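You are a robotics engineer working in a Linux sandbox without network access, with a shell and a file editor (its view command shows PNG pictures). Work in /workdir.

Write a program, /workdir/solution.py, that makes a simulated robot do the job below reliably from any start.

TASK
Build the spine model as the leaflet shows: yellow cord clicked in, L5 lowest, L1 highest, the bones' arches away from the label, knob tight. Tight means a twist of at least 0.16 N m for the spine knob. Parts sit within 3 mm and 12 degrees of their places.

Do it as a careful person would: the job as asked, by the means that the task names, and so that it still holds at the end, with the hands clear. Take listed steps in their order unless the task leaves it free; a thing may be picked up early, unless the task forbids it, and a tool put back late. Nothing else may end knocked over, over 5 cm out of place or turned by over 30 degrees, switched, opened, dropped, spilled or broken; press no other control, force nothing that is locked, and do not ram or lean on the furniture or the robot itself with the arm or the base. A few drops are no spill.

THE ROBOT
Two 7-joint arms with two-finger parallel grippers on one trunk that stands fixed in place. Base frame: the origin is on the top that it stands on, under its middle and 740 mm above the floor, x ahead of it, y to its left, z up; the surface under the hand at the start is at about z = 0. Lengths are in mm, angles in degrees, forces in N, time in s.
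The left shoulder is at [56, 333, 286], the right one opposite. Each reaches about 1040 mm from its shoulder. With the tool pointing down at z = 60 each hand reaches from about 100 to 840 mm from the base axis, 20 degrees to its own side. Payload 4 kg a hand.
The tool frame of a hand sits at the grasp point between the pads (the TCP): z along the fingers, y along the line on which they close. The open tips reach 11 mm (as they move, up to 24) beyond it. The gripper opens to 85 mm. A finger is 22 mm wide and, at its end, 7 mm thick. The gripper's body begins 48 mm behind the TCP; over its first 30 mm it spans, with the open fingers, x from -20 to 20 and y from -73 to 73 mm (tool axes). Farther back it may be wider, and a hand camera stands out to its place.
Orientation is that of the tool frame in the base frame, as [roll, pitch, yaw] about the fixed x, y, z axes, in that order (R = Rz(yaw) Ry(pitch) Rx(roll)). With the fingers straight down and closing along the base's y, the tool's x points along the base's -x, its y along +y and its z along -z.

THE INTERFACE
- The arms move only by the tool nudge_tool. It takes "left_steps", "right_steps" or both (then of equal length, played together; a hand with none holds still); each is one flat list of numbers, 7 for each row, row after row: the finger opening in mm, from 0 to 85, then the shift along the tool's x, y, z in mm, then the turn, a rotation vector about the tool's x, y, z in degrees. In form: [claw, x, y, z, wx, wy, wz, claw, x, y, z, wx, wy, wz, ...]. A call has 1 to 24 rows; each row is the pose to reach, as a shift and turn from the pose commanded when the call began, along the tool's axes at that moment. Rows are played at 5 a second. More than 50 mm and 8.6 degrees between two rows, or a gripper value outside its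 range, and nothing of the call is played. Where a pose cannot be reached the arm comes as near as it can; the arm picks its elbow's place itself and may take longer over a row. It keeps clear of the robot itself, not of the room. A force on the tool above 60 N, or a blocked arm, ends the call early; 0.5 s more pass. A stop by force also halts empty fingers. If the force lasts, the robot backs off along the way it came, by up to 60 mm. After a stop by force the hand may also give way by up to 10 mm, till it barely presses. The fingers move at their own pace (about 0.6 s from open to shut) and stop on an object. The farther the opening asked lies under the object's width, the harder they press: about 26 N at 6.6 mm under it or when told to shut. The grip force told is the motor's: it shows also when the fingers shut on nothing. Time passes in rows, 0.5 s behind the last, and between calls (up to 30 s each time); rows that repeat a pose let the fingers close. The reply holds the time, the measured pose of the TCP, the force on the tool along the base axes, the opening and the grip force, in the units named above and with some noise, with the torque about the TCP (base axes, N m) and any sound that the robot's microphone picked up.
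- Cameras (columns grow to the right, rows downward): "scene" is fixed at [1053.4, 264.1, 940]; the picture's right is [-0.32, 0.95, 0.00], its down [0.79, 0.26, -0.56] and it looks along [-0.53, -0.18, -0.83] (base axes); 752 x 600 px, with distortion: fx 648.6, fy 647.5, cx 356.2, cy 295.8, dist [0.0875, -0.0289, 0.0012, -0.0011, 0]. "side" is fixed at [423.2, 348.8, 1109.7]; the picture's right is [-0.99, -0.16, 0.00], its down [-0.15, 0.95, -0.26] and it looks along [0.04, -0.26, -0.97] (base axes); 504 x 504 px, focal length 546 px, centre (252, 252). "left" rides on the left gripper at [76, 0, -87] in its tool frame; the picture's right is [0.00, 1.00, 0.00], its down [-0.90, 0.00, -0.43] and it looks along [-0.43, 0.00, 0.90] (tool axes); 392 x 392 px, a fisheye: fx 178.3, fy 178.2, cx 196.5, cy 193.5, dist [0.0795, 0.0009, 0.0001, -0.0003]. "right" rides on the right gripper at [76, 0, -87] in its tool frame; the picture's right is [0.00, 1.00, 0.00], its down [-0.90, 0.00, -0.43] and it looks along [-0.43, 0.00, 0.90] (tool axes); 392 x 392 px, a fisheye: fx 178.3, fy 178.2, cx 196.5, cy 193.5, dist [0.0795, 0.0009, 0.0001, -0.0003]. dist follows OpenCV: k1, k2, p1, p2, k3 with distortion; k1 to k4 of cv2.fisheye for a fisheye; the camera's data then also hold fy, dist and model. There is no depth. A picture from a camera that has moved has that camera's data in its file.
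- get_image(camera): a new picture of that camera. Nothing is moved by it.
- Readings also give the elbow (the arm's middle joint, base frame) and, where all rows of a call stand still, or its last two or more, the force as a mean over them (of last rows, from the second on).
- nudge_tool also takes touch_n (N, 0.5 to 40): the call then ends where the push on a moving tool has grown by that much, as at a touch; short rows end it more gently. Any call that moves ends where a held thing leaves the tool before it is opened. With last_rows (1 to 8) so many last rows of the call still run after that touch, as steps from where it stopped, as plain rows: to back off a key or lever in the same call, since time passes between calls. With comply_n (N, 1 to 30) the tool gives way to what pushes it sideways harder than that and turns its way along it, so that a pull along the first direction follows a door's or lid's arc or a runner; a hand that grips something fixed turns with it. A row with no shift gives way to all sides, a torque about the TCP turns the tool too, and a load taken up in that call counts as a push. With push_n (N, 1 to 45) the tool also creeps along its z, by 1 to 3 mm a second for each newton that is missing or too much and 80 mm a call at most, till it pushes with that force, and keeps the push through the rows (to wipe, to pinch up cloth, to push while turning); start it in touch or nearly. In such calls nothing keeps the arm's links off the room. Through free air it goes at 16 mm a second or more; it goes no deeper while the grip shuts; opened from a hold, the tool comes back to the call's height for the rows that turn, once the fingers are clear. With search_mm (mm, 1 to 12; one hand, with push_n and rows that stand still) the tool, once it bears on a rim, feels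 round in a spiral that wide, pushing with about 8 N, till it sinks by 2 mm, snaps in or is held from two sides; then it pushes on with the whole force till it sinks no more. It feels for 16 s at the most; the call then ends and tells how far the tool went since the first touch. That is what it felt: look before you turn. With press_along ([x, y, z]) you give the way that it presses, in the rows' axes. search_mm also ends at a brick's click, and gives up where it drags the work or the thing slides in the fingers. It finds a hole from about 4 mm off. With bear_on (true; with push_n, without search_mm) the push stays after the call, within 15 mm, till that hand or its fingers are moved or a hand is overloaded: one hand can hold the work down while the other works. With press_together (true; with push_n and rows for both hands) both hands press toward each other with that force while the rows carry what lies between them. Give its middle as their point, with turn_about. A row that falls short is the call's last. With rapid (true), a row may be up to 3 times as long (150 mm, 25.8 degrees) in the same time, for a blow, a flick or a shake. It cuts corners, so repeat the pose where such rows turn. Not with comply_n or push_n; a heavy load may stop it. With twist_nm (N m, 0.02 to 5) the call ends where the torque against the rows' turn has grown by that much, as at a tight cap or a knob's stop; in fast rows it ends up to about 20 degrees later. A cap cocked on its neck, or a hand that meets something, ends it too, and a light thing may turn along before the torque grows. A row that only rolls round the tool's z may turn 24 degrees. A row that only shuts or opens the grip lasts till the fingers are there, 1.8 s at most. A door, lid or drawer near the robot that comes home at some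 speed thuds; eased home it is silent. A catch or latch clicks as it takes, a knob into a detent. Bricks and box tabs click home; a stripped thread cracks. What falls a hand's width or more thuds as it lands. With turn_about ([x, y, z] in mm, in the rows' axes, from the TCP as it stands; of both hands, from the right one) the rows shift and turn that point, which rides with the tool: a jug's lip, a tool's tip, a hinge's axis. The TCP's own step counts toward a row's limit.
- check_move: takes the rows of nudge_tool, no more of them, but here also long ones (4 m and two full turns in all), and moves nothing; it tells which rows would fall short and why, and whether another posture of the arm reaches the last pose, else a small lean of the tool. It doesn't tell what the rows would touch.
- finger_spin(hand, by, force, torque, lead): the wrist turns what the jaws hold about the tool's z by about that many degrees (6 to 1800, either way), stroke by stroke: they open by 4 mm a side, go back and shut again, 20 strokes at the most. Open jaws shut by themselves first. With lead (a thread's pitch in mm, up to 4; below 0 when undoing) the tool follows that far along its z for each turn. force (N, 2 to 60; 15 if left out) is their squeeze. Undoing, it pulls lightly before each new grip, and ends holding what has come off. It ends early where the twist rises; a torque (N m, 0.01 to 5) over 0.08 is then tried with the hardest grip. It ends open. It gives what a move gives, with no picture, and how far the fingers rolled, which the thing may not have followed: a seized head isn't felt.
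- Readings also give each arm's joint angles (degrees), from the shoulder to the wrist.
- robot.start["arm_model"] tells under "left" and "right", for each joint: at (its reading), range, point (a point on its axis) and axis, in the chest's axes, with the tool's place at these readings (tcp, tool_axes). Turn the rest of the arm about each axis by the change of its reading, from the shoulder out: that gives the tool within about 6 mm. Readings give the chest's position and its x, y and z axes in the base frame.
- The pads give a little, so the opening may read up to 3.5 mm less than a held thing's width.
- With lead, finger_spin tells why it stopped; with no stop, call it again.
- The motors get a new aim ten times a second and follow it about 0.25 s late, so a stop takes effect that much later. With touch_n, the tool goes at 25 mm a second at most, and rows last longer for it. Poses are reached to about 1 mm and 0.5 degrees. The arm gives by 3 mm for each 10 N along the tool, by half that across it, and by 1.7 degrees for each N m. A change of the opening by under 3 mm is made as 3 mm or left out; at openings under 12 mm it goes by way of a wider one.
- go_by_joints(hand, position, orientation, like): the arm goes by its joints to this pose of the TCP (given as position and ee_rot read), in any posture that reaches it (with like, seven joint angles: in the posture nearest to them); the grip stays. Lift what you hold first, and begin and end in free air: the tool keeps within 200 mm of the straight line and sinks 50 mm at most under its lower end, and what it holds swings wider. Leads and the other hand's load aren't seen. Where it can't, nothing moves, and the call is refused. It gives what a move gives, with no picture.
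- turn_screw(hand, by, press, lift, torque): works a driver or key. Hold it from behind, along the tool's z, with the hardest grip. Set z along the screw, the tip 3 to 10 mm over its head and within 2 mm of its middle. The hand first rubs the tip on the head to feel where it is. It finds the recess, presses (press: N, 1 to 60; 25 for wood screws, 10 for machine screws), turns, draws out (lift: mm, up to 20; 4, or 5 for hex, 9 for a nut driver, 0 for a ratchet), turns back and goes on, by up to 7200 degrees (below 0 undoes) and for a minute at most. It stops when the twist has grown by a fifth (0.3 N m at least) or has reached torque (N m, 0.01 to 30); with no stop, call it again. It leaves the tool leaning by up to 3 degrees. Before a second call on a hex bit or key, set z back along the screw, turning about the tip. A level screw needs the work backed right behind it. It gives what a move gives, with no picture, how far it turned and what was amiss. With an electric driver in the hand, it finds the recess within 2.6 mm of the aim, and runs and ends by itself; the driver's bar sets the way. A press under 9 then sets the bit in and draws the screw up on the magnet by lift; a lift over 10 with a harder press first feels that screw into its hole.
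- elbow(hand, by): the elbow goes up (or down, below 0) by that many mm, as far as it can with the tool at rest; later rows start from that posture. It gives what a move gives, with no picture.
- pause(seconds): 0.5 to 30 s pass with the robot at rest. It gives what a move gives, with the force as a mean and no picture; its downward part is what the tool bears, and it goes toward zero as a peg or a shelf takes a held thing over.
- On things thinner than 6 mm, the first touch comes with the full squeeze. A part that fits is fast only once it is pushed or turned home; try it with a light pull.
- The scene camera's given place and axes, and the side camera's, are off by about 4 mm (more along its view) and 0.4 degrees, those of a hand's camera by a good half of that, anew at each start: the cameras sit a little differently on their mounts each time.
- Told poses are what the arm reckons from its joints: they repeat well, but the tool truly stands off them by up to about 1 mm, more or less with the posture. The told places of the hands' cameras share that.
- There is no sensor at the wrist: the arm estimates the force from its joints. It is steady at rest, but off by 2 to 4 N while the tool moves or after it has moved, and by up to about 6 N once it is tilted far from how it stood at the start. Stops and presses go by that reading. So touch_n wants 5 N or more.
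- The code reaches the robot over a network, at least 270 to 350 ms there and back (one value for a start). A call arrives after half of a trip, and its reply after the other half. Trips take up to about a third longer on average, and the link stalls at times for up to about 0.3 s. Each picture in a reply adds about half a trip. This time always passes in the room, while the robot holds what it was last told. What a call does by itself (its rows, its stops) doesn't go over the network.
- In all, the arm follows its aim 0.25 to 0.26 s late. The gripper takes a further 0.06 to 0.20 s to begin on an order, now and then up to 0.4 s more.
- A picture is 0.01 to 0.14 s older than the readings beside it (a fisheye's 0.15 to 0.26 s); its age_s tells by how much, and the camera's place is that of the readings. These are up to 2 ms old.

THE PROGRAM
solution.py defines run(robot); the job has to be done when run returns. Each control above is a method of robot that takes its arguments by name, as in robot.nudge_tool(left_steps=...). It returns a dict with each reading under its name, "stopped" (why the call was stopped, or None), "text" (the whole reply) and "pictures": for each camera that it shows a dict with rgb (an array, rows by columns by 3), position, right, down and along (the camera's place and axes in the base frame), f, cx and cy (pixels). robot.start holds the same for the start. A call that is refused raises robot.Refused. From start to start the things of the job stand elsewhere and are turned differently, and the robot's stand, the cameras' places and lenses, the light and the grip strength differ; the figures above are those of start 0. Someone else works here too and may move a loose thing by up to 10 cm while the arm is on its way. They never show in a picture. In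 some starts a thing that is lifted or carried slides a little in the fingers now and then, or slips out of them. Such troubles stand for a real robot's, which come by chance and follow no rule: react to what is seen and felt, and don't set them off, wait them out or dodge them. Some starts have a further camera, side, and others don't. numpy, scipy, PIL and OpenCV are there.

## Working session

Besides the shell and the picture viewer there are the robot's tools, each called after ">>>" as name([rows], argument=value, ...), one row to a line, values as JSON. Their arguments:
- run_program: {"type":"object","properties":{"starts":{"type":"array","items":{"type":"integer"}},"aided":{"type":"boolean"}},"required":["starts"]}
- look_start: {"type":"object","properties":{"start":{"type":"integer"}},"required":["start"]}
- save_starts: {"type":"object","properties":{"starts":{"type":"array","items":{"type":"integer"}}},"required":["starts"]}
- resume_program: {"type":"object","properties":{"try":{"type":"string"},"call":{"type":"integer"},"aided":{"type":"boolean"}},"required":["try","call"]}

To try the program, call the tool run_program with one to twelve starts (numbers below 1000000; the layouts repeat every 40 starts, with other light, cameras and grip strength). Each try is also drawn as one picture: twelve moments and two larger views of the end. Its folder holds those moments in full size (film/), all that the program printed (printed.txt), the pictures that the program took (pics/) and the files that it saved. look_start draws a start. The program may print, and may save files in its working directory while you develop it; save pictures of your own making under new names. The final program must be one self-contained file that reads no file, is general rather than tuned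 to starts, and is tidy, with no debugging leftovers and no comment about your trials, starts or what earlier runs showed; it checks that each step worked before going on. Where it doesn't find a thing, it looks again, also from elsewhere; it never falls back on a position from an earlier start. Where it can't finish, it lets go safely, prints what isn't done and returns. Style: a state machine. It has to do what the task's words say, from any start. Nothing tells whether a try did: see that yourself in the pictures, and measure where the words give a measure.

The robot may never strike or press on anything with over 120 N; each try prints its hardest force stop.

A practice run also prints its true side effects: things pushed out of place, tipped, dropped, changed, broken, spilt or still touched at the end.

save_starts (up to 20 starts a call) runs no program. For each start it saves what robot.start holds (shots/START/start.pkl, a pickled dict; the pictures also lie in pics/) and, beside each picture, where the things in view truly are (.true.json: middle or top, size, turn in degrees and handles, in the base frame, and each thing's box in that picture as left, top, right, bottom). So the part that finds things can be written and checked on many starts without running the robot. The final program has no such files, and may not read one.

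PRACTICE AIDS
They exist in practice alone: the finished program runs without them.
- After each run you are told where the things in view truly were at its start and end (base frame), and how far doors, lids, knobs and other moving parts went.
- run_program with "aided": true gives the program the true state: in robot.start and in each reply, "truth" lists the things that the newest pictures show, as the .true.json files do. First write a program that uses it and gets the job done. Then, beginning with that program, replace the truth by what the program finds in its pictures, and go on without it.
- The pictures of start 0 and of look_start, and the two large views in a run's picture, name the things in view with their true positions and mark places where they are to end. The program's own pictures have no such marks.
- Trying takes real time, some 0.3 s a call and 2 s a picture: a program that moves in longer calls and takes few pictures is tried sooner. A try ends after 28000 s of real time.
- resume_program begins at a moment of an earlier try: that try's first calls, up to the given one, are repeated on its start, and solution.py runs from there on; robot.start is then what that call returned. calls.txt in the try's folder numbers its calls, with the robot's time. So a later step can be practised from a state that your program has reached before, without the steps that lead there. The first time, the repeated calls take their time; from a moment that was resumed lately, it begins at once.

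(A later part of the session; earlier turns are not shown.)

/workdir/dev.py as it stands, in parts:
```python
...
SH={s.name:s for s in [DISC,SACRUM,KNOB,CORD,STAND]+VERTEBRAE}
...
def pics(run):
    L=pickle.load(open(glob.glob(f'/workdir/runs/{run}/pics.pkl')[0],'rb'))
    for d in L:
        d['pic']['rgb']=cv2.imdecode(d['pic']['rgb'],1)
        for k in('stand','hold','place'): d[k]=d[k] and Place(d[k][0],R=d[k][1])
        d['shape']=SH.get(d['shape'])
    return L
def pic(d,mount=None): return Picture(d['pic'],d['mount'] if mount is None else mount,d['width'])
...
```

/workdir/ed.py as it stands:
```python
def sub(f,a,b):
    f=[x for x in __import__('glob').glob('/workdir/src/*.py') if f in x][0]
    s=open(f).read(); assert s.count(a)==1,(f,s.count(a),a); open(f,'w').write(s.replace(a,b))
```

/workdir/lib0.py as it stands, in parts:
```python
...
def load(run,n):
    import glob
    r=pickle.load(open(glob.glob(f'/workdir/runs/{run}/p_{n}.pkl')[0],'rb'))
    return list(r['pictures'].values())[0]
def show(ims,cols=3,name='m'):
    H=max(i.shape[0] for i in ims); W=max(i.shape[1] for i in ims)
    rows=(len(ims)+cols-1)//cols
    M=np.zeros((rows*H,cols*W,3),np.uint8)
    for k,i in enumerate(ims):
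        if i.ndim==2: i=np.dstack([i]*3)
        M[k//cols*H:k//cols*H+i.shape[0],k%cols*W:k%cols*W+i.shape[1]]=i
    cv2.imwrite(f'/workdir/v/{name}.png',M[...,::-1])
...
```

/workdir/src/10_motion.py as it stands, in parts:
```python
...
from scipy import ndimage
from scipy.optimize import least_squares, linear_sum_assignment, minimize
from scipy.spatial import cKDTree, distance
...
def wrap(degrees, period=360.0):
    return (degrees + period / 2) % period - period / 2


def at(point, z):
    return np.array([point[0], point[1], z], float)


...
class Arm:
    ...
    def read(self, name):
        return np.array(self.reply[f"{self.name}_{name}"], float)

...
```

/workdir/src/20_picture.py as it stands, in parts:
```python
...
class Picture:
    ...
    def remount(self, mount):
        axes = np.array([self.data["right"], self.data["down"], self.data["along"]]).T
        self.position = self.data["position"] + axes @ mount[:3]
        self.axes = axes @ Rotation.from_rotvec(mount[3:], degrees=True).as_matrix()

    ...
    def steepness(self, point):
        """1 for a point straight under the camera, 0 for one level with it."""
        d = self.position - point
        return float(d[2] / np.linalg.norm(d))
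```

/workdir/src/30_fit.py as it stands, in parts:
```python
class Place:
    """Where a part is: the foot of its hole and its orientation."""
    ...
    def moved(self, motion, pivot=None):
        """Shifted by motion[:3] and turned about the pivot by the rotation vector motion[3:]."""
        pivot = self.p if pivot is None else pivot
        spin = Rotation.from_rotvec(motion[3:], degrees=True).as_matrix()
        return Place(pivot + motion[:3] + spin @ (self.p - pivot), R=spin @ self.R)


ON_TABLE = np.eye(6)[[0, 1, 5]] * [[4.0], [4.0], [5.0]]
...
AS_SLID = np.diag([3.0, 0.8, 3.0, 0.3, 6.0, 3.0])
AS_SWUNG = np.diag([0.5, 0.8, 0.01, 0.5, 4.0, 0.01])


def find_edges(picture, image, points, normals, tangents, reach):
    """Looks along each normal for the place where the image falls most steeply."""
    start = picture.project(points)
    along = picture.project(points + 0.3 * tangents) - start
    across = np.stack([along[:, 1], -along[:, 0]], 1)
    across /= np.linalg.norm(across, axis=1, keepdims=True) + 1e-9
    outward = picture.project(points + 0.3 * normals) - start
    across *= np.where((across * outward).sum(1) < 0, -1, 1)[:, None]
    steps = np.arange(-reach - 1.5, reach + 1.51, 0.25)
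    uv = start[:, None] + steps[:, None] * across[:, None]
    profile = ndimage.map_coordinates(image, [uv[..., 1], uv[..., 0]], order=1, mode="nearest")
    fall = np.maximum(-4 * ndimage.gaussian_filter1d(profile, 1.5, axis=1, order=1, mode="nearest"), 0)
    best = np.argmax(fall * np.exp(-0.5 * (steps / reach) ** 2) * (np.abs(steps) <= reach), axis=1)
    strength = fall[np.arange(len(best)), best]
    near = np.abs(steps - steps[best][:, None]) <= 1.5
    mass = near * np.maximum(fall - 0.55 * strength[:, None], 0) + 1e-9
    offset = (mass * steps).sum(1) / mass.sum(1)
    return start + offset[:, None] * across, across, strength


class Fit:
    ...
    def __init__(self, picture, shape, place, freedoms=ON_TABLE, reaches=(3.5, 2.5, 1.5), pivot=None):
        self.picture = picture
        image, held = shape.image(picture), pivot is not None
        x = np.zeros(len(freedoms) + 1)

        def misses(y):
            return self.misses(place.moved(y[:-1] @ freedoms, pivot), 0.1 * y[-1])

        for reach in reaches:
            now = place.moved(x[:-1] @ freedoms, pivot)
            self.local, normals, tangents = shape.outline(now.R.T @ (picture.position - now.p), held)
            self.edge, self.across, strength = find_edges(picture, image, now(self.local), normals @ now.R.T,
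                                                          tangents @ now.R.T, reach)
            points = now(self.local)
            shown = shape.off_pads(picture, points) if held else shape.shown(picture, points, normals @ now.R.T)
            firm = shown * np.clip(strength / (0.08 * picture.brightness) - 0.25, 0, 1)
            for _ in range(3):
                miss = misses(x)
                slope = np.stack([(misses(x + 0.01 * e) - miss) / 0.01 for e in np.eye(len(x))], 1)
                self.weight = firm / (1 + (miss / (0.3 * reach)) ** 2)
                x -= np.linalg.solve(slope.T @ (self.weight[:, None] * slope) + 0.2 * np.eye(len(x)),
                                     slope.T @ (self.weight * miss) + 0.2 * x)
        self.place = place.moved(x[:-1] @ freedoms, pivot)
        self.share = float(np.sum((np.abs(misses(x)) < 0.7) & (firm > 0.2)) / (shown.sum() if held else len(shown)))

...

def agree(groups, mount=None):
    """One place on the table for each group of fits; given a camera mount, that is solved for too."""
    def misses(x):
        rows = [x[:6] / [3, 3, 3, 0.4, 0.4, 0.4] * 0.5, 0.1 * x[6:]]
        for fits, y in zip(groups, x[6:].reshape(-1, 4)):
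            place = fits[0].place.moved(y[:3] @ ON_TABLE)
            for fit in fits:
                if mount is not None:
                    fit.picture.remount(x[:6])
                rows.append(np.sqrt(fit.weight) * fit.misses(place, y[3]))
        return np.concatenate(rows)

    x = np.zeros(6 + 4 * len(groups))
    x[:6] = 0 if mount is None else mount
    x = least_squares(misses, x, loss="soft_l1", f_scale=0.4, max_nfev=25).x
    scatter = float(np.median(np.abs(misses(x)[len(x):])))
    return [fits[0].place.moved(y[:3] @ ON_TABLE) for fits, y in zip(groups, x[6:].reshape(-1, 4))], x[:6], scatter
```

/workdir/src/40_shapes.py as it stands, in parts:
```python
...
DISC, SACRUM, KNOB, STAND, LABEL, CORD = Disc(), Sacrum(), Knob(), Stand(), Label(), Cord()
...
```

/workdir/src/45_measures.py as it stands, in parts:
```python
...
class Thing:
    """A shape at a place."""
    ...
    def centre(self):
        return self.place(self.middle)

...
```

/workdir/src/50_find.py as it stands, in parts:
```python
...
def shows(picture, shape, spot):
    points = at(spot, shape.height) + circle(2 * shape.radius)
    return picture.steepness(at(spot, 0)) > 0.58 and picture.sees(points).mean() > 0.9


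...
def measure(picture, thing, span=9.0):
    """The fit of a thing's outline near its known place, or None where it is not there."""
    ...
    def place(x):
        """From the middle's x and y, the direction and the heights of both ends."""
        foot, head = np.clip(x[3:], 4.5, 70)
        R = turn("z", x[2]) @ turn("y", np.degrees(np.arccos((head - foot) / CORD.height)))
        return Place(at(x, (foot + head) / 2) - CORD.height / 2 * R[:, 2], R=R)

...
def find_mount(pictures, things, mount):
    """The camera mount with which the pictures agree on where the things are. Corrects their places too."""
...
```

```bash
cd /workdir; python - <<'E'
import glob,re,numpy as np
R=[]
for f in sorted(glob.glob('runs/029*/log.txt')+glob.glob('runs/03*/log.txt')):
    for l in open(f):
        m=re.search(r'(p\d+) mount \[(.*?)\] (\S+) (.*)',l)
        if m: R.append((f.split('/')[1],m.group(1),np.array(m.group(2).split(),float),float(m.group(3)),m.group(4)))
M=np.array([r[2] for r in R]); S=np.array([r[3] for r in R])
print(len(R)); print(np.percentile(np.abs(M),[50,90,97,100],axis=0).round(2)); print(np.percentile(S,[0,25,50,75,90,97,100]))
for r in R:
    if np.abs(r[2][:3]).max()>5 or np.abs(r[2][3:]).max()>0.8 or r[3]>0.24: print(*r)
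E
cat > /tmp/a.py <<'E'
from dev import *
L=pics('038_start778904')
ims=[]
for i in range(73,81):
    d=L[i]; print(i,d['state'],d['arm'],d['pose'][0].round(),d['pic']['age_s'] if 'age_s' in d['pic'] else '')
    ims.append(d['pic']['rgb'][:300])
show(ims,4)
E
python - < /tmp/a.py
```

```text
137
[[ 1.05  1.    1.88  0.16  0.16  0.14]
 [ 2.36  2.55  5.09  0.34  0.28  0.27]
 [ 2.79  3.52  6.06  0.51  0.42  0.39]
 [ 3.94 12.4   7.87  2.19  0.55  0.53]]
[0.12 0.16 0.17 0.19 0.21 0.23 0.66]
029_start83 p44 [ 1.18  1.71 -5.11 -0.13 -0.11  0.17] 0.17 ((disc 8) (disc 8) (knob 6) (disc 5) (stand 4) (L2 4) (disc 4))
029_start85 p84 [ 2.13  0.19 -5.92 -0.16  0.28 -0.24] 0.12 ((knob 8) (disc 5) (stand 4))
029_start86 p55 [ 0.72  1.39  0.62 -0.28  0.02  0.4 ] 0.26 ((disc 8) (knob 8) (disc 6) (stand 5) (disc 5) (disc 5) (L2 3))
029_start88 p74 [  0.85 -10.6    3.87  -1.68   0.11  -0.22] 0.66 ((disc 6) (disc 6) (stand 4) (knob 4) (L1 2))
029_start89 p12 [-0.5   0.02  5.65 -0.04  0.18 -0.16] 0.16 ((disc 8) (disc 7) (disc 5) (knob 5) (stand 4) (disc 4) (disc 3))
029_start93 p73 [ 1.77 -1.09 -5.02 -0.17  0.32  0.01] 0.16 ((disc 6) (knob 5) (stand 3))
031_start103 p83 [-0.03 -0.11 -5.91 -0.19  0.24  0.13] 0.17 ((disc 8) (stand 4) (knob 3))
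031_start89 p12 [-0.5   0.    5.64 -0.04  0.2  -0.21] 0.16 ((disc 8) (disc 7) (disc 5) (knob 5) (stand 4) (disc 4) (sacrum 3))
031_start95 p12 [-2.2   5.17 -6.07  0.1  -0.05  0.06] 0.2 ((disc 8) (disc 8) (knob 7) (disc 7) (stand 5) (sacrum 5) (disc 5))
032_start113 p40 [ 0.78  1.84 -5.08 -0.2   0.24 -0.08] 0.18 ((disc 8) (knob 7) (disc 6) (disc 5) (stand 4) (disc 4) (L3 3))
032_start89 p12 [-0.6  -0.11  5.7  -0.06  0.2  -0.18] 0.18 ((disc 8) (disc 7) (disc 5) (knob 5) (stand 4) (disc 4) (sacrum 3))
033_start116 p84 [ 2.64  1.45 -6.1  -0.27 -0.13 -0.08] 0.15 ((disc 7) (knob 7) (stand 4))
033_start121 p60 [-1.11 -1.5  -5.03  0.05  0.06 -0.19] 0.19 ((disc 8) (stand 5) (L4 5) (L2 5) (disc 5) (knob 5) (disc 4))
036_start13640 p55 [-0.97 -0.62  5.26 -0.07  0.28 -0.05] 0.16 ((disc 8) (stand 5) (knob 5) (disc 3) (L2 3) (disc 3))
036_start27121 p12 [-0.84 -2.43  6.37 -0.25  0.5   0.12] 0.21 ((disc 8) (stand 6) (disc 5) (L2 5) (sacrum 5) (L4 5) (disc 5))
036_start44082 p12 [ 0.79 -0.53  7.87 -0.06  0.15 -0.14] 0.2 ((disc 8) (knob 7) (disc 7) (disc 6) (sacrum 5) (disc 5) (disc 5))
036_start912333 p12 [ 0.61  0.57  6.98 -0.02  0.09 -0.15] 0.19 ((disc 8) (disc 7) (disc 6) (knob 6) (stand 5) (sacrum 5) (disc 5))
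037_start111 p12 [ 2.6  -3.25  1.38 -0.51  0.18 -0.17] 0.32 ((disc 8) (stand 5) (disc 5) (L3 5) (disc 4) (disc 4) (sacrum 2))
038_start401501 p12 [-2.12  1.35  5.31 -0.11 -0.11 -0.02] 0.18 ((disc 8) (L3 7) (knob 7) (disc 6) (disc 6) (stand 5) (sacrum 5))
038_start62936 p12 [-0.41  0.26  5.28 -0.11 -0.17  0.02] 0.18 ((disc 8) (disc 7) (stand 5) (disc 5) (disc 5) (L5 5) (disc 4))
038_start778904 p80 [  0.19 -12.4   -1.47  -2.19   0.08  -0.03] 0.37 ((disc 5) (knob 5) (stand 3) (disc 3) (L2 3))
73 calibrate right [178.  96. 305.] 0.204
74 calibrate right [178.  96.  64.] 0.194
75 calibrate right [178.  96.  64.] 0.198
76 calibrate right [178.  96.  64.] 0.175
77 calibrate right [178.  95. 305.] 0.188
78 calibrate right [593.   8. 304.] 0.188
79 calibrate right [592.   8. 304.] 0.174
80 calibrate right [593.   8. 304.] 0.183
```

View /workdir/v/m.png

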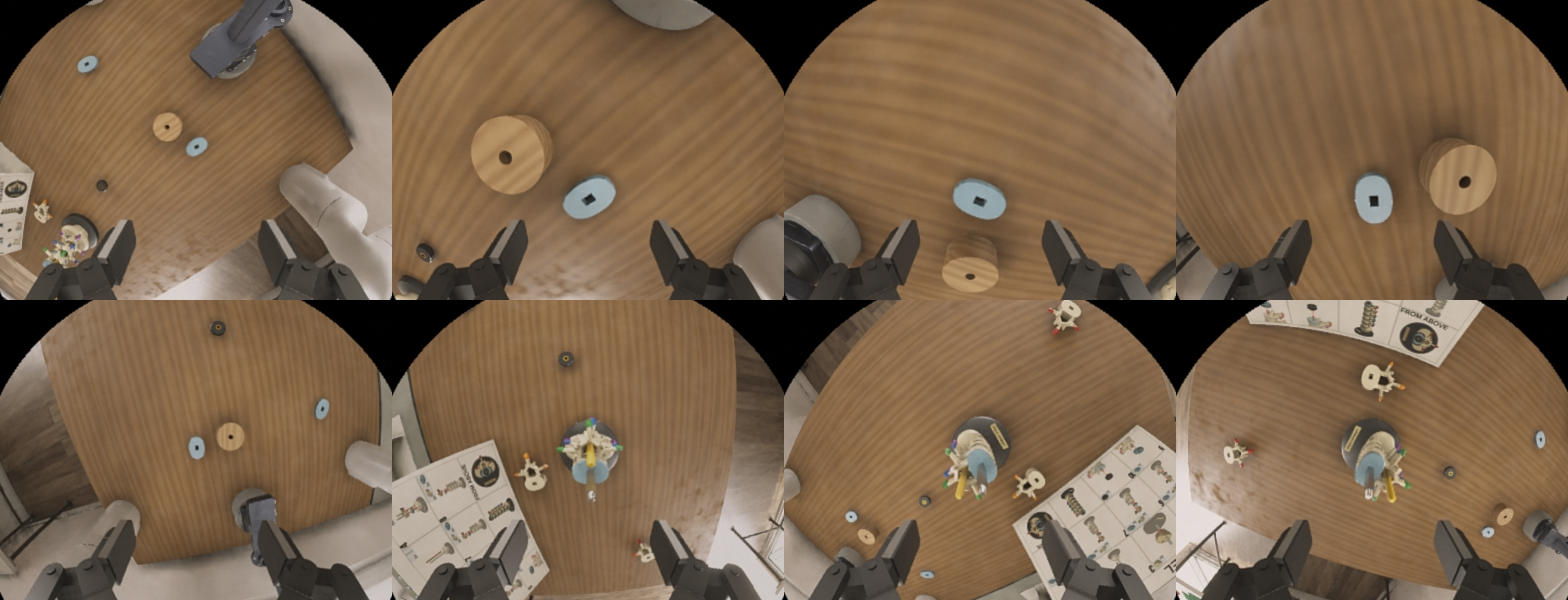

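```bash
cd /workdir; cat > /tmp/cal.py <<'E'
from dev import *
def setup(L,last):
    first=last
    while L[first-1]['state']=='calibrate' and L[first-1]['arm']==L[last]['arm']: first-=1
    d=L[last]
    pictures=[pic(e) for e in L[first:last+1]]
    things=[Thing(STAND,d['stand'])]+[Thing(SH[n],Place(p[0],R=p[1])) for n,p in d['loose'] if n!='cord' and p[0][2]<1]
    return pictures,things,d['mount']
E
cat /tmp/cal.py > /tmp/a.py; cat >> /tmp/a.py <<'E'
for run,last in (('038_start778904',80),('029_start88',74)):
    pictures,things,mount=setup(pics(run),last)
    ims=[]
    for it in range(3):
        fits={}
        for t in things:
            fs=[]
            for k,P in enumerate(pictures):
                if shows(P,t.shape,t.centre()):
                    f=measure(P,t)
                    if it==0: print(' ',t.shape.name,k,None if f is None else ((f.place.p-t.place.p).round(1)[:2],round(wrap(f.place.yaw-t.place.yaw,180),1),round(f.share,2)))
                    if f: fs.append((-P.steepness(at(t.centre(),0)),k,f))
            if len(fs)>1: fits[t]=[f for _,_,f in sorted(fs)]
        places,mount,scatter=agree(list(fits.values()),mount)
        for t,p in zip(fits,places): t.place=Place(p.p,t.place.yaw if t.shape is STAND else p.yaw)
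        for P in pictures: P.remount(mount)
        print(run,it,mount.round(2),round(scatter,2),[(t.shape.name,len(f)) for t,f in fits.items()])
E
python - < /tmp/a.py
```

```text
  stand 5 (array([-4.1,  0.1]), 0.0, 0.53)
  stand 6 (array([2.2, 4.3]), 0.0, 0.6)
  stand 7 (array([ 2.5, -2.8]), 0.0, 0.56)
  disc 0 (array([-3.5, -4.8]), -1.5, 0.98)
  disc 4 (array([ 2.5, -2.7]), -2.6, 1.0)
  disc 7 (array([-1.1, -3.8]), 0.3, 1.0)
  disc 0 (array([-2.9, -3. ]), -1.0, 1.0)
  disc 1 (array([-1.4, -1.1]), -3.2, 0.96)
  disc 2 (array([-1.2,  0.9]), -2.5, 0.98)
  disc 3 (array([ 1. , -0.5]), -2.8, 0.95)
  disc 4 (array([ 3.2, -0.6]), -2.2, 1.0)
  knob 0 (array([-1.6, -4.7]), -0.0, 0.98)
  knob 4 (array([ 4.1, -2.3]), 0.0, 0.98)
  knob 5 (array([-5.3,  0.5]), -0.0, 1.0)
  knob 6 (array([0.1, 4.6]), -0.0, 0.77)
  knob 7 (array([ 0.6, -2.2]), -0.0, 0.93)
  L2 5 (array([-4.2, -0.8]), 0.7, 1.0)
  L2 6 (array([1. , 3.1]), 0.6, 0.98)
  L2 7 (array([ 1.8, -3.2]), 1.2, 1.0)
  L1 7 (array([-40.6,   7.5]), -42.3, 0.55)
038_start778904 0 [ 7.400e-01 -1.358e+01 -2.570e+00 -2.410e+00  1.000e-02 -5.000e-02] 0.39 [('stand', 3), ('disc', 3), ('disc', 5), ('knob', 5), ('L2', 3)]
038_start778904 1 [  0.19 -12.36  -1.47  -2.19   0.08  -0.03] 0.37 [('stand', 3), ('disc', 3), ('disc', 5), ('knob', 5), ('L2', 3)]
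038_start778904 2 [-0.27  0.3   2.37 -0.37  0.18 -0.16] 0.21 [('stand', 3), ('disc', 3), ('disc', 5), ('knob', 5), ('L2', 3)]
  stand 0 (array([ 1.3, -6.3]), 0.0, 0.62)
  stand 5 (array([-5. , -2.4]), 0.0, 0.44)
  stand 6 (array([0.7, 5.1]), 0.0, 0.53)
  stand 7 (array([ 3.9, -3. ]), 0.0, 0.42)
  disc 0 (array([ 1.8, -5.8]), -4.7, 1.0)
  disc 2 (array([3.5, 1.6]), -3.8, 0.96)
  disc 3 (array([6.8, 2.6]), -7.2, 0.77)
  disc 4 (array([7.6, 0.9]), -5.4, 1.0)
  disc 5 (array([-2.8, -0.7]), -6.1, 1.0)
  disc 6 (array([1.6, 5.8]), -4.4, 1.0)
  disc 7 (array([ 7.4, -3.3]), -6.3, 1.0)
  disc 0 (array([ 0.7, -4.4]), 2.4, 1.0)
  disc 1 (array([ 1.7, -1.4]), 2.2, 0.96)
  disc 2 (array([0.7, 0.7]), 3.4, 1.0)
  disc 3 (array([3.7, 0.8]), 1.2, 0.98)
  disc 4 (array([6.3, 1.5]), 1.3, 1.0)
  disc 6 (array([0.8, 6.6]), 1.4, 1.0)
  L1 6 (array([4.9, 3.3]), 0.7, 1.0)
  L1 7 (array([ 7.8, -4.1]), -0.8, 1.0)
  knob 0 (array([-1.1, -6.3]), -0.0, 0.98)
  knob 4 (array([ 4.1, -0.9]), -0.0, 0.88)
  knob 5 (array([-7. , -2.7]), -0.0, 0.98)
  knob 7 (array([ 1.5, -3.2]), -0.0, 0.72)
029_start88 0 [ 0.34  0.09  3.01 -0.49  0.17 -0.08] 0.15 [('stand', 4), ('disc', 7), ('disc', 6), ('L1', 2), ('knob', 4)]
029_start88 1 [  0.85 -10.55   3.87  -1.68   0.11  -0.22] 0.66 [('stand', 4), ('disc', 6), ('disc', 6), ('L1', 2), ('knob', 4)]
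029_start88 2 [  1.97 -10.23   4.64  -1.59  -0.02  -0.15] 0.65 [('stand', 4), ('disc', 6), ('disc', 6), ('L1', 2), ('knob', 4)]
```

```bash
cd /workdir; grep -n "agree(\|least_squares" src/*.py; python - <<'E'
s=open('src/30_fit.py').read()
a=s.index('def agree')
s=s[:a]+'''def agree(groups, mount):
    """One place on the table for each group of fits, the camera mount that suits them all, and the scatter left."""
    def misses(x):
        rows = []
        for fits, y in zip(groups, x[6:].reshape(-1, 4)):
            place = fits[0].place.moved(y[:3] @ ON_TABLE)
            for fit in fits:
                fit.picture.remount(x[:6])
                rows.append(np.sqrt(fit.weight) * fit.misses(place, y[3]))
        return np.concatenate(rows)

    x = np.r_[mount, np.zeros(4 * len(groups))]
    stiffness = np.diag(np.r_[0.5 / MOUNT_SPREAD, np.full(4 * len(groups), 0.1)] ** 2)
    for _ in range(2):
        miss, step = misses(x), np.zeros(len(x))
        slope = slopes(misses, x)
        for _ in range(20):
            weight = 1 / np.hypot(1, (miss + slope @ step) / 0.4)
            step = -np.linalg.solve(slope.T @ (weight[:, None] * slope) + stiffness,
                                    slope.T @ (weight * miss) + stiffness @ x)
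        x += step
    places = [fits[0].place.moved(y[:3] @ ON_TABLE) for fits, y in zip(groups, x[6:].reshape(-1, 4))]
    return places, x[:6], float(np.median(np.abs(misses(x))))
'''
s=s.replace('''                miss = misses(x)
                slope = np.stack([(misses(x + 0.01 * e) - miss) / 0.01 for e in np.eye(len(x))], 1)
''','''                miss, slope = misses(x), slopes(misses, x)
''')
s=s.replace('''def find_edges(''','''def slopes(function, x):
    """How the function's values change with each entry of x."""
    values = function(x)
    return np.stack([(function(x + 0.01 * e) - values) / 0.01 for e in np.eye(len(x))], 1)


def find_edges(''')
s=s.replace('''AS_SWUNG = np.diag([0.5, 0.8, 0.01, 0.5, 4.0, 0.01])
''','''AS_SWUNG = np.diag([0.5, 0.8, 0.01, 0.5, 4.0, 0.01])
MOUNT_SPREAD = np.array([3.0, 3.0, 3.0, 0.4, 0.4, 0.4])
''')
s=s.replace('''        miss, step = misses(x), np.zeros(len(x))
        slope = slopes(misses, x)
''','''        miss, slope, step = misses(x), slopes(misses, x), np.zeros(len(x))
''')
open('src/30_fit.py','w').write(s)
from ed import sub
sub('motion','import least_squares, linear_sum','import linear_sum')
E
cat /tmp/cal.py > /tmp/a.py; cat >> /tmp/a.py <<'E'
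import re,time
part=int(sys.argv[1]); out=[]
last={}
def note(*a):
    if a[0]=='mount': last['s']=a[2]
import dev; dev.note=note
for f in sorted(glob.glob('runs/029*/log.txt')+glob.glob('runs/03*/log.txt'))[part::2]:
    run=f.split('/')[1]; L=None
    for l in open(f):
        m=re.search(r'p(\d+) mount \[(.*?)\] (\S+) (.*)',l)
        if not m: continue
        L=L or pics(run)
        pictures,things,mount=setup(L,int(m.group(1)))
        t=time.time()
        try: new=find_mount(pictures,things,mount)
        except Setback as e: new=np.full(6,np.nan)
        out.append((run,m.group(1),np.array(m.group(2).split(),float),float(m.group(3)),new,last['s'],time.time()-t))
pickle.dump(out,open(f'/tmp/cal{part}.pkl','wb'))
E
(OMP_NUM_THREADS=1 python - 0 < /tmp/a.py &  OMP_NUM_THREADS=1 python - 1 < /tmp/a.py; wait); python - <<'E'
import pickle,numpy as np
np.set_printoptions(suppress=True,linewidth=150)
R=pickle.load(open('/tmp/cal0.pkl','rb'))+pickle.load(open('/tmp/cal1.pkl','rb'))
D=np.array([r[4]-r[2] for r in R]); print(len(R),'time',np.mean([r[6] for r in R]))
print(np.percentile(np.abs(D),[50,90,97,100],axis=0).round(2))
print(np.percentile(np.abs([r[4] for r in R]),[50,90,97,100],axis=0).round(2))
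print(np.percentile([r[5] for r in R],[0,50,90,100]).round(2))
for r in R:
    if np.abs(r[4]-r[2])[:2].max()>0.6 or abs(r[4]-r[2])[2]>1.5 or not r[5]<0.24: print(r[0],r[1],r[2],r[3],r[4].round(2),round(r[5],2))
E
```

```text
src/10_motion.py:9:from scipy.optimize import least_squares, linear_sum_assignment, minimize
src/30_fit.py:91:def agree(groups, mount=None):
src/30_fit.py:105:    x = least_squares(misses, x, loss="soft_l1", f_scale=0.4, max_nfev=25).x
src/50_find.py:259:        places, mount, scatter = agree([fits[thing] for thing in things], mount)
137 time 2.8093902194586984
[[nan nan nan nan nan nan]
 [nan nan nan nan nan nan]
 [nan nan nan nan nan nan]
 [nan nan nan nan nan nan]]
[[nan nan nan nan nan nan]
 [nan nan nan nan nan nan]
 [nan nan nan nan nan nan]
 [nan nan nan nan nan nan]]
[0.13 0.2  0.24 0.58]
029_start93 12 [ 0.43  0.52  4.42 -0.15 -0.01  0.12] 0.18 [ 0.2   0.27  4.39 -0.18  0.02  0.15] 0.27
032_start111 12 [ 2.15 -1.3  -0.42 -0.37  0.18  0.03] 0.21 [ 2.35 -5.75 -1.35 -0.9   0.27 -0.29] 0.42
032_start111 35 [ 0.94 -0.5  -0.93 -0.25  0.21 -0.18] 0.23 [ 0.94 -0.58 -1.29 -0.26  0.21 -0.17] 0.26
032_start113 12 [ 3.35 -2.53  1.69 -0.45 -0.08 -0.18] 0.23 [ 2.36 -2.08  1.33 -0.4   0.05 -0.1 ] 0.24
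033_start119 12 [-1.12  0.48 -2.17  0.06  0.34  0.07] 0.21 [-1.03 -0.65 -2.11 -0.08  0.33  0.07] 0.26
036_start59963 12 [ 2.3  -2.38  4.68 -0.08  0.18  0.05] 0.21 [ 2.17 -2.8   4.36 -0.13  0.21 -0.01] 0.27
037_start111 12 [ 2.6  -3.25  1.38 -0.51  0.18 -0.17] 0.32 [nan nan nan nan nan nan] 0.54
029_start86 55 [ 0.72  1.39  0.62 -0.28  0.02  0.4 ] 0.26 [ 0.71  1.41  0.59 -0.27  0.02  0.39] 0.3
029_start88 74 [  0.85 -10.6    3.87  -1.68   0.11  -0.22] 0.66 [ 0.44 -4.21  2.2  -1.06  0.12 -0.03] 0.33
029_start88 87 [ 0.44  0.68  3.24 -0.37  0.16 -0.06] 0.19 [nan nan nan nan nan nan] 0.58
031_start103 83 [-0.03 -0.11 -5.91 -0.19  0.24  0.13] 0.17 [-0.02 -0.13 -6.   -0.2   0.23  0.13] 0.24
031_start83 12 [-0.88 -0.66  1.28  0.2   0.28  0.16] 0.22 [-0.94 -1.02  1.15  0.16  0.3   0.15] 0.28
033_start122 76 [ 1.32  1.04 -3.82 -0.19  0.15  0.02] 0.14 [ 1.3   0.94 -4.14 -0.21  0.15  0.02] 0.24
036_start27121 12 [-0.84 -2.43  6.37 -0.25  0.5   0.12] 0.21 [-0.24 -3.43  5.66 -0.42  0.43  0.08] 0.19
038_start778904 80 [  0.19 -12.4   -1.47  -2.19   0.08  -0.03] 0.37 [nan nan nan nan nan nan] 0.52
```

```bash
cd /workdir; wc -l src/*; cat src/30_fit.py; diff src/30_fit.py src_bak6/30_fit.py
```

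```text
  283 src/10_motion.py
   80 src/20_picture.py
  118 src/30_fit.py
  202 src/40_shapes.py
   46 src/45_measures.py
  307 src/50_find.py
  336 src/60_plan.py
  487 src/70_job.py
 1859 total


class Place:
    """Where a part is: the foot of its hole and its orientation."""

    def __init__(self, p, yaw=0.0, R=None):
        self.p = np.array(p, float)
        self.R = turn("z", yaw) if R is None else R
        self.yaw = bearing(self.R[:, 0] - np.cross(UP, self.R[:, 1]))
        self.lean = float(np.degrees(np.arccos(np.clip(self.R[2, 2], -1, 1))))

    def __call__(self, local):
        return self.p + np.asarray(local, float) @ self.R.T

    def within(self, p, R):
        """This place in the frame (p, R)."""
        return Place((self.p - p) @ R, R=R.T @ self.R)

    def carried(self, p, R):
        """This place, given in the frame (p, R), in the base frame."""
        return Place(p + R @ self.p, R=R @ self.R)

    def moved(self, motion, pivot=None):
        """Shifted by motion[:3] and turned about the pivot by the rotation vector motion[3:]."""
        pivot = self.p if pivot is None else pivot
        spin = Rotation.from_rotvec(motion[3:], degrees=True).as_matrix()
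        return Place(pivot + motion[:3] + spin @ (self.p - pivot), R=spin @ self.R)


ON_TABLE = np.eye(6)[[0, 1, 5]] * [[4.0], [4.0], [5.0]]
AS_GRIPPED = np.diag([2.0, 0.8, 0.01, 0.01, 0.01, 3.0])
AS_SLID = np.diag([3.0, 0.8, 3.0, 0.3, 6.0, 3.0])
AS_SWUNG = np.diag([0.5, 0.8, 0.01, 0.5, 4.0, 0.01])
MOUNT_SPREAD = np.array([3.0, 3.0, 3.0, 0.4, 0.4, 0.4])


def slopes(function, x):
    """How the function's values change with each entry of x."""
    values = function(x)
    return np.stack([(function(x + 0.01 * e) - values) / 0.01 for e in np.eye(len(x))], 1)


def find_edges(picture, image, points, normals, tangents, reach):
    """Looks along each normal for the place where the image falls most steeply."""
    start = picture.project(points)
    along = picture.project(points + 0.3 * tangents) - start
    across = np.stack([along[:, 1], -along[:, 0]], 1)
    across /= np.linalg.norm(across, axis=1, keepdims=True) + 1e-9
    outward = picture.project(points + 0.3 * normals) - start
    across *= np.where((across * outward).sum(1) < 0, -1, 1)[:, None]
    steps = np.arange(-reach - 1.5, reach + 1.51, 0.25)
    uv = start[:, None] + steps[:, None] * across[:, None]
    profile = ndimage.map_coordinates(image, [uv[..., 1], uv[..., 0]], order=1, mode="nearest")
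    fall = np.maximum(-4 * ndimage.gaussian_filter1d(profile, 1.5, axis=1, order=1, mode="nearest"), 0)
    best = np.argmax(fall * np.exp(-0.5 * (steps / reach) ** 2) * (np.abs(steps) <= reach), axis=1)
    strength = fall[np.arange(len(best)), best]
    near = np.abs(steps - steps[best][:, None]) <= 1.5
    mass = near * np.maximum(fall - 0.55 * strength[:, None], 0) + 1e-9
    offset = (mass * steps).sum(1) / mass.sum(1)
    return start + offset[:, None] * across, across, strength


class Fit:
    """Moves a shape until its outline lies on a picture's edges.

    Each of the freedoms is a motion of the size that is to be expected.
    share tells how much of the outline ends up on an edge."""

    def __init__(self, picture, shape, place, freedoms=ON_TABLE, reaches=(3.5, 2.5, 1.5), pivot=None):
        self.picture = picture
        image, held = shape.image(picture), pivot is not None
        x = np.zeros(len(freedoms) + 1)

        def misses(y):
            return self.misses(place.moved(y[:-1] @ freedoms, pivot), 0.1 * y[-1])

        for reach in reaches:
            now = place.moved(x[:-1] @ freedoms, pivot)
            self.local, normals, tangents = shape.outline(now.R.T @ (picture.position - now.p), held)
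            self.edge, self.across, strength = find_edges(picture, image, now(self.local), normals @ now.R.T,
                                                          tangents @ now.R.T, reach)
            points = now(self.local)
            shown = shape.off_pads(picture, points) if held else shape.shown(picture, points, normals @ now.R.T)
            firm = shown * np.clip(strength / (0.08 * picture.brightness) - 0.25, 0, 1)
            for _ in range(3):
                miss, slope = misses(x), slopes(misses, x)
                self.weight = firm / (1 + (miss / (0.3 * reach)) ** 2)
                x -= np.linalg.solve(slope.T @ (self.weight[:, None] * slope) + 0.2 * np.eye(len(x)),
                                     slope.T @ (self.weight * miss) + 0.2 * x)
        self.place = place.moved(x[:-1] @ freedoms, pivot)
        self.share = float(np.sum((np.abs(misses(x)) < 0.7) & (firm > 0.2)) / (shown.sum() if held else len(shown)))

    def misses(self, place, swell):
        return ((self.picture.project(place(self.local)) - self.edge) * self.across).sum(1) + swell


def agree(groups, mount):
    """One place on the table for each group of fits, the camera mount that suits them all, and the scatter left."""
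    def misses(x):
        rows = []
        for fits, y in zip(groups, x[6:].reshape(-1, 4)):
            place = fits[0].place.moved(y[:3] @ ON_TABLE)
            for fit in fits:
                fit.picture.remount(x[:6])
                rows.append(np.sqrt(fit.weight) * fit.misses(place, y[3]))
        return np.concatenate(rows)

    x = np.r_[mount, np.zeros(4 * len(groups))]
    stiffness = np.diag(np.r_[0.5 / MOUNT_SPREAD, np.full(4 * len(groups), 0.1)] ** 2)
    for _ in range(2):
        miss, slope, step = misses(x), slopes(misses, x), np.zeros(len(x))
        for _ in range(20):
            weight = 1 / np.hypot(1, (miss + slope @ step) / 0.4)
            step = -np.linalg.solve(slope.T @ (weight[:, None] * slope) + stiffness,
                                    slope.T @ (weight * miss) + stiffness @ x)
        x += step
    places = [fits[0].place.moved(y[:3] @ ON_TABLE) for fits, y in zip(groups, x[6:].reshape(-1, 4))]
    return places, x[:6], float(np.median(np.abs(misses(x))))
34,40d33
< MOUNT_SPREAD = np.array([3.0, 3.0, 3.0, 0.4, 0.4, 0.4])
< 
< 
< def slopes(function, x):
<     """How the function's values change with each entry of x."""
<     values = function(x)
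<     return np.stack([(function(x + 0.01 * e) - values) / 0.01 for e in np.eye(len(x))], 1)
86c79,80
<                 miss, slope = misses(x), slopes(misses, x)
---
>                 miss = misses(x)
>                 slope = np.stack([(misses(x + 0.01 * e) - miss) / 0.01 for e in np.eye(len(x))], 1)
97,98c91,92
< def agree(groups, mount):
<     """One place on the table for each group of fits, the camera mount that suits them all, and the scatter left."""
---
> def agree(groups, mount=None):
>     """One place on the table for each group of fits; given a camera mount, that is solved for too."""
100c94
<         rows = []
---
>         rows = [x[:6] / [3, 3, 3, 0.4, 0.4, 0.4] * 0.5, 0.1 * x[6:]]
104c98,99
<                 fit.picture.remount(x[:6])
---
>                 if mount is not None:
>                     fit.picture.remount(x[:6])
108,118c103,107
<     x = np.r_[mount, np.zeros(4 * len(groups))]
<     stiffness = np.diag(np.r_[0.5 / MOUNT_SPREAD, np.full(4 * len(groups), 0.1)] ** 2)
<     for _ in range(2):
<         miss, slope, step = misses(x), slopes(misses, x), np.zeros(len(x))
<         for _ in range(20):
<             weight = 1 / np.hypot(1, (miss + slope @ step) / 0.4)
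<             step = -np.linalg.solve(slope.T @ (weight[:, None] * slope) + stiffness,
<                                     slope.T @ (weight * miss) + stiffness @ x)
<         x += step
<     places = [fits[0].place.moved(y[:3] @ ON_TABLE) for fits, y in zip(groups, x[6:].reshape(-1, 4))]
<     return places, x[:6], float(np.median(np.abs(misses(x))))
---
>     x = np.zeros(6 + 4 * len(groups))
>     x[:6] = 0 if mount is None else mount
>     x = least_squares(misses, x, loss="soft_l1", f_scale=0.4, max_nfev=25).x
>     scatter = float(np.median(np.abs(misses(x)[len(x):])))
>     return [fits[0].place.moved(y[:3] @ ON_TABLE) for fits, y in zip(groups, x[6:].reshape(-1, 4))], x[:6], scatter
```

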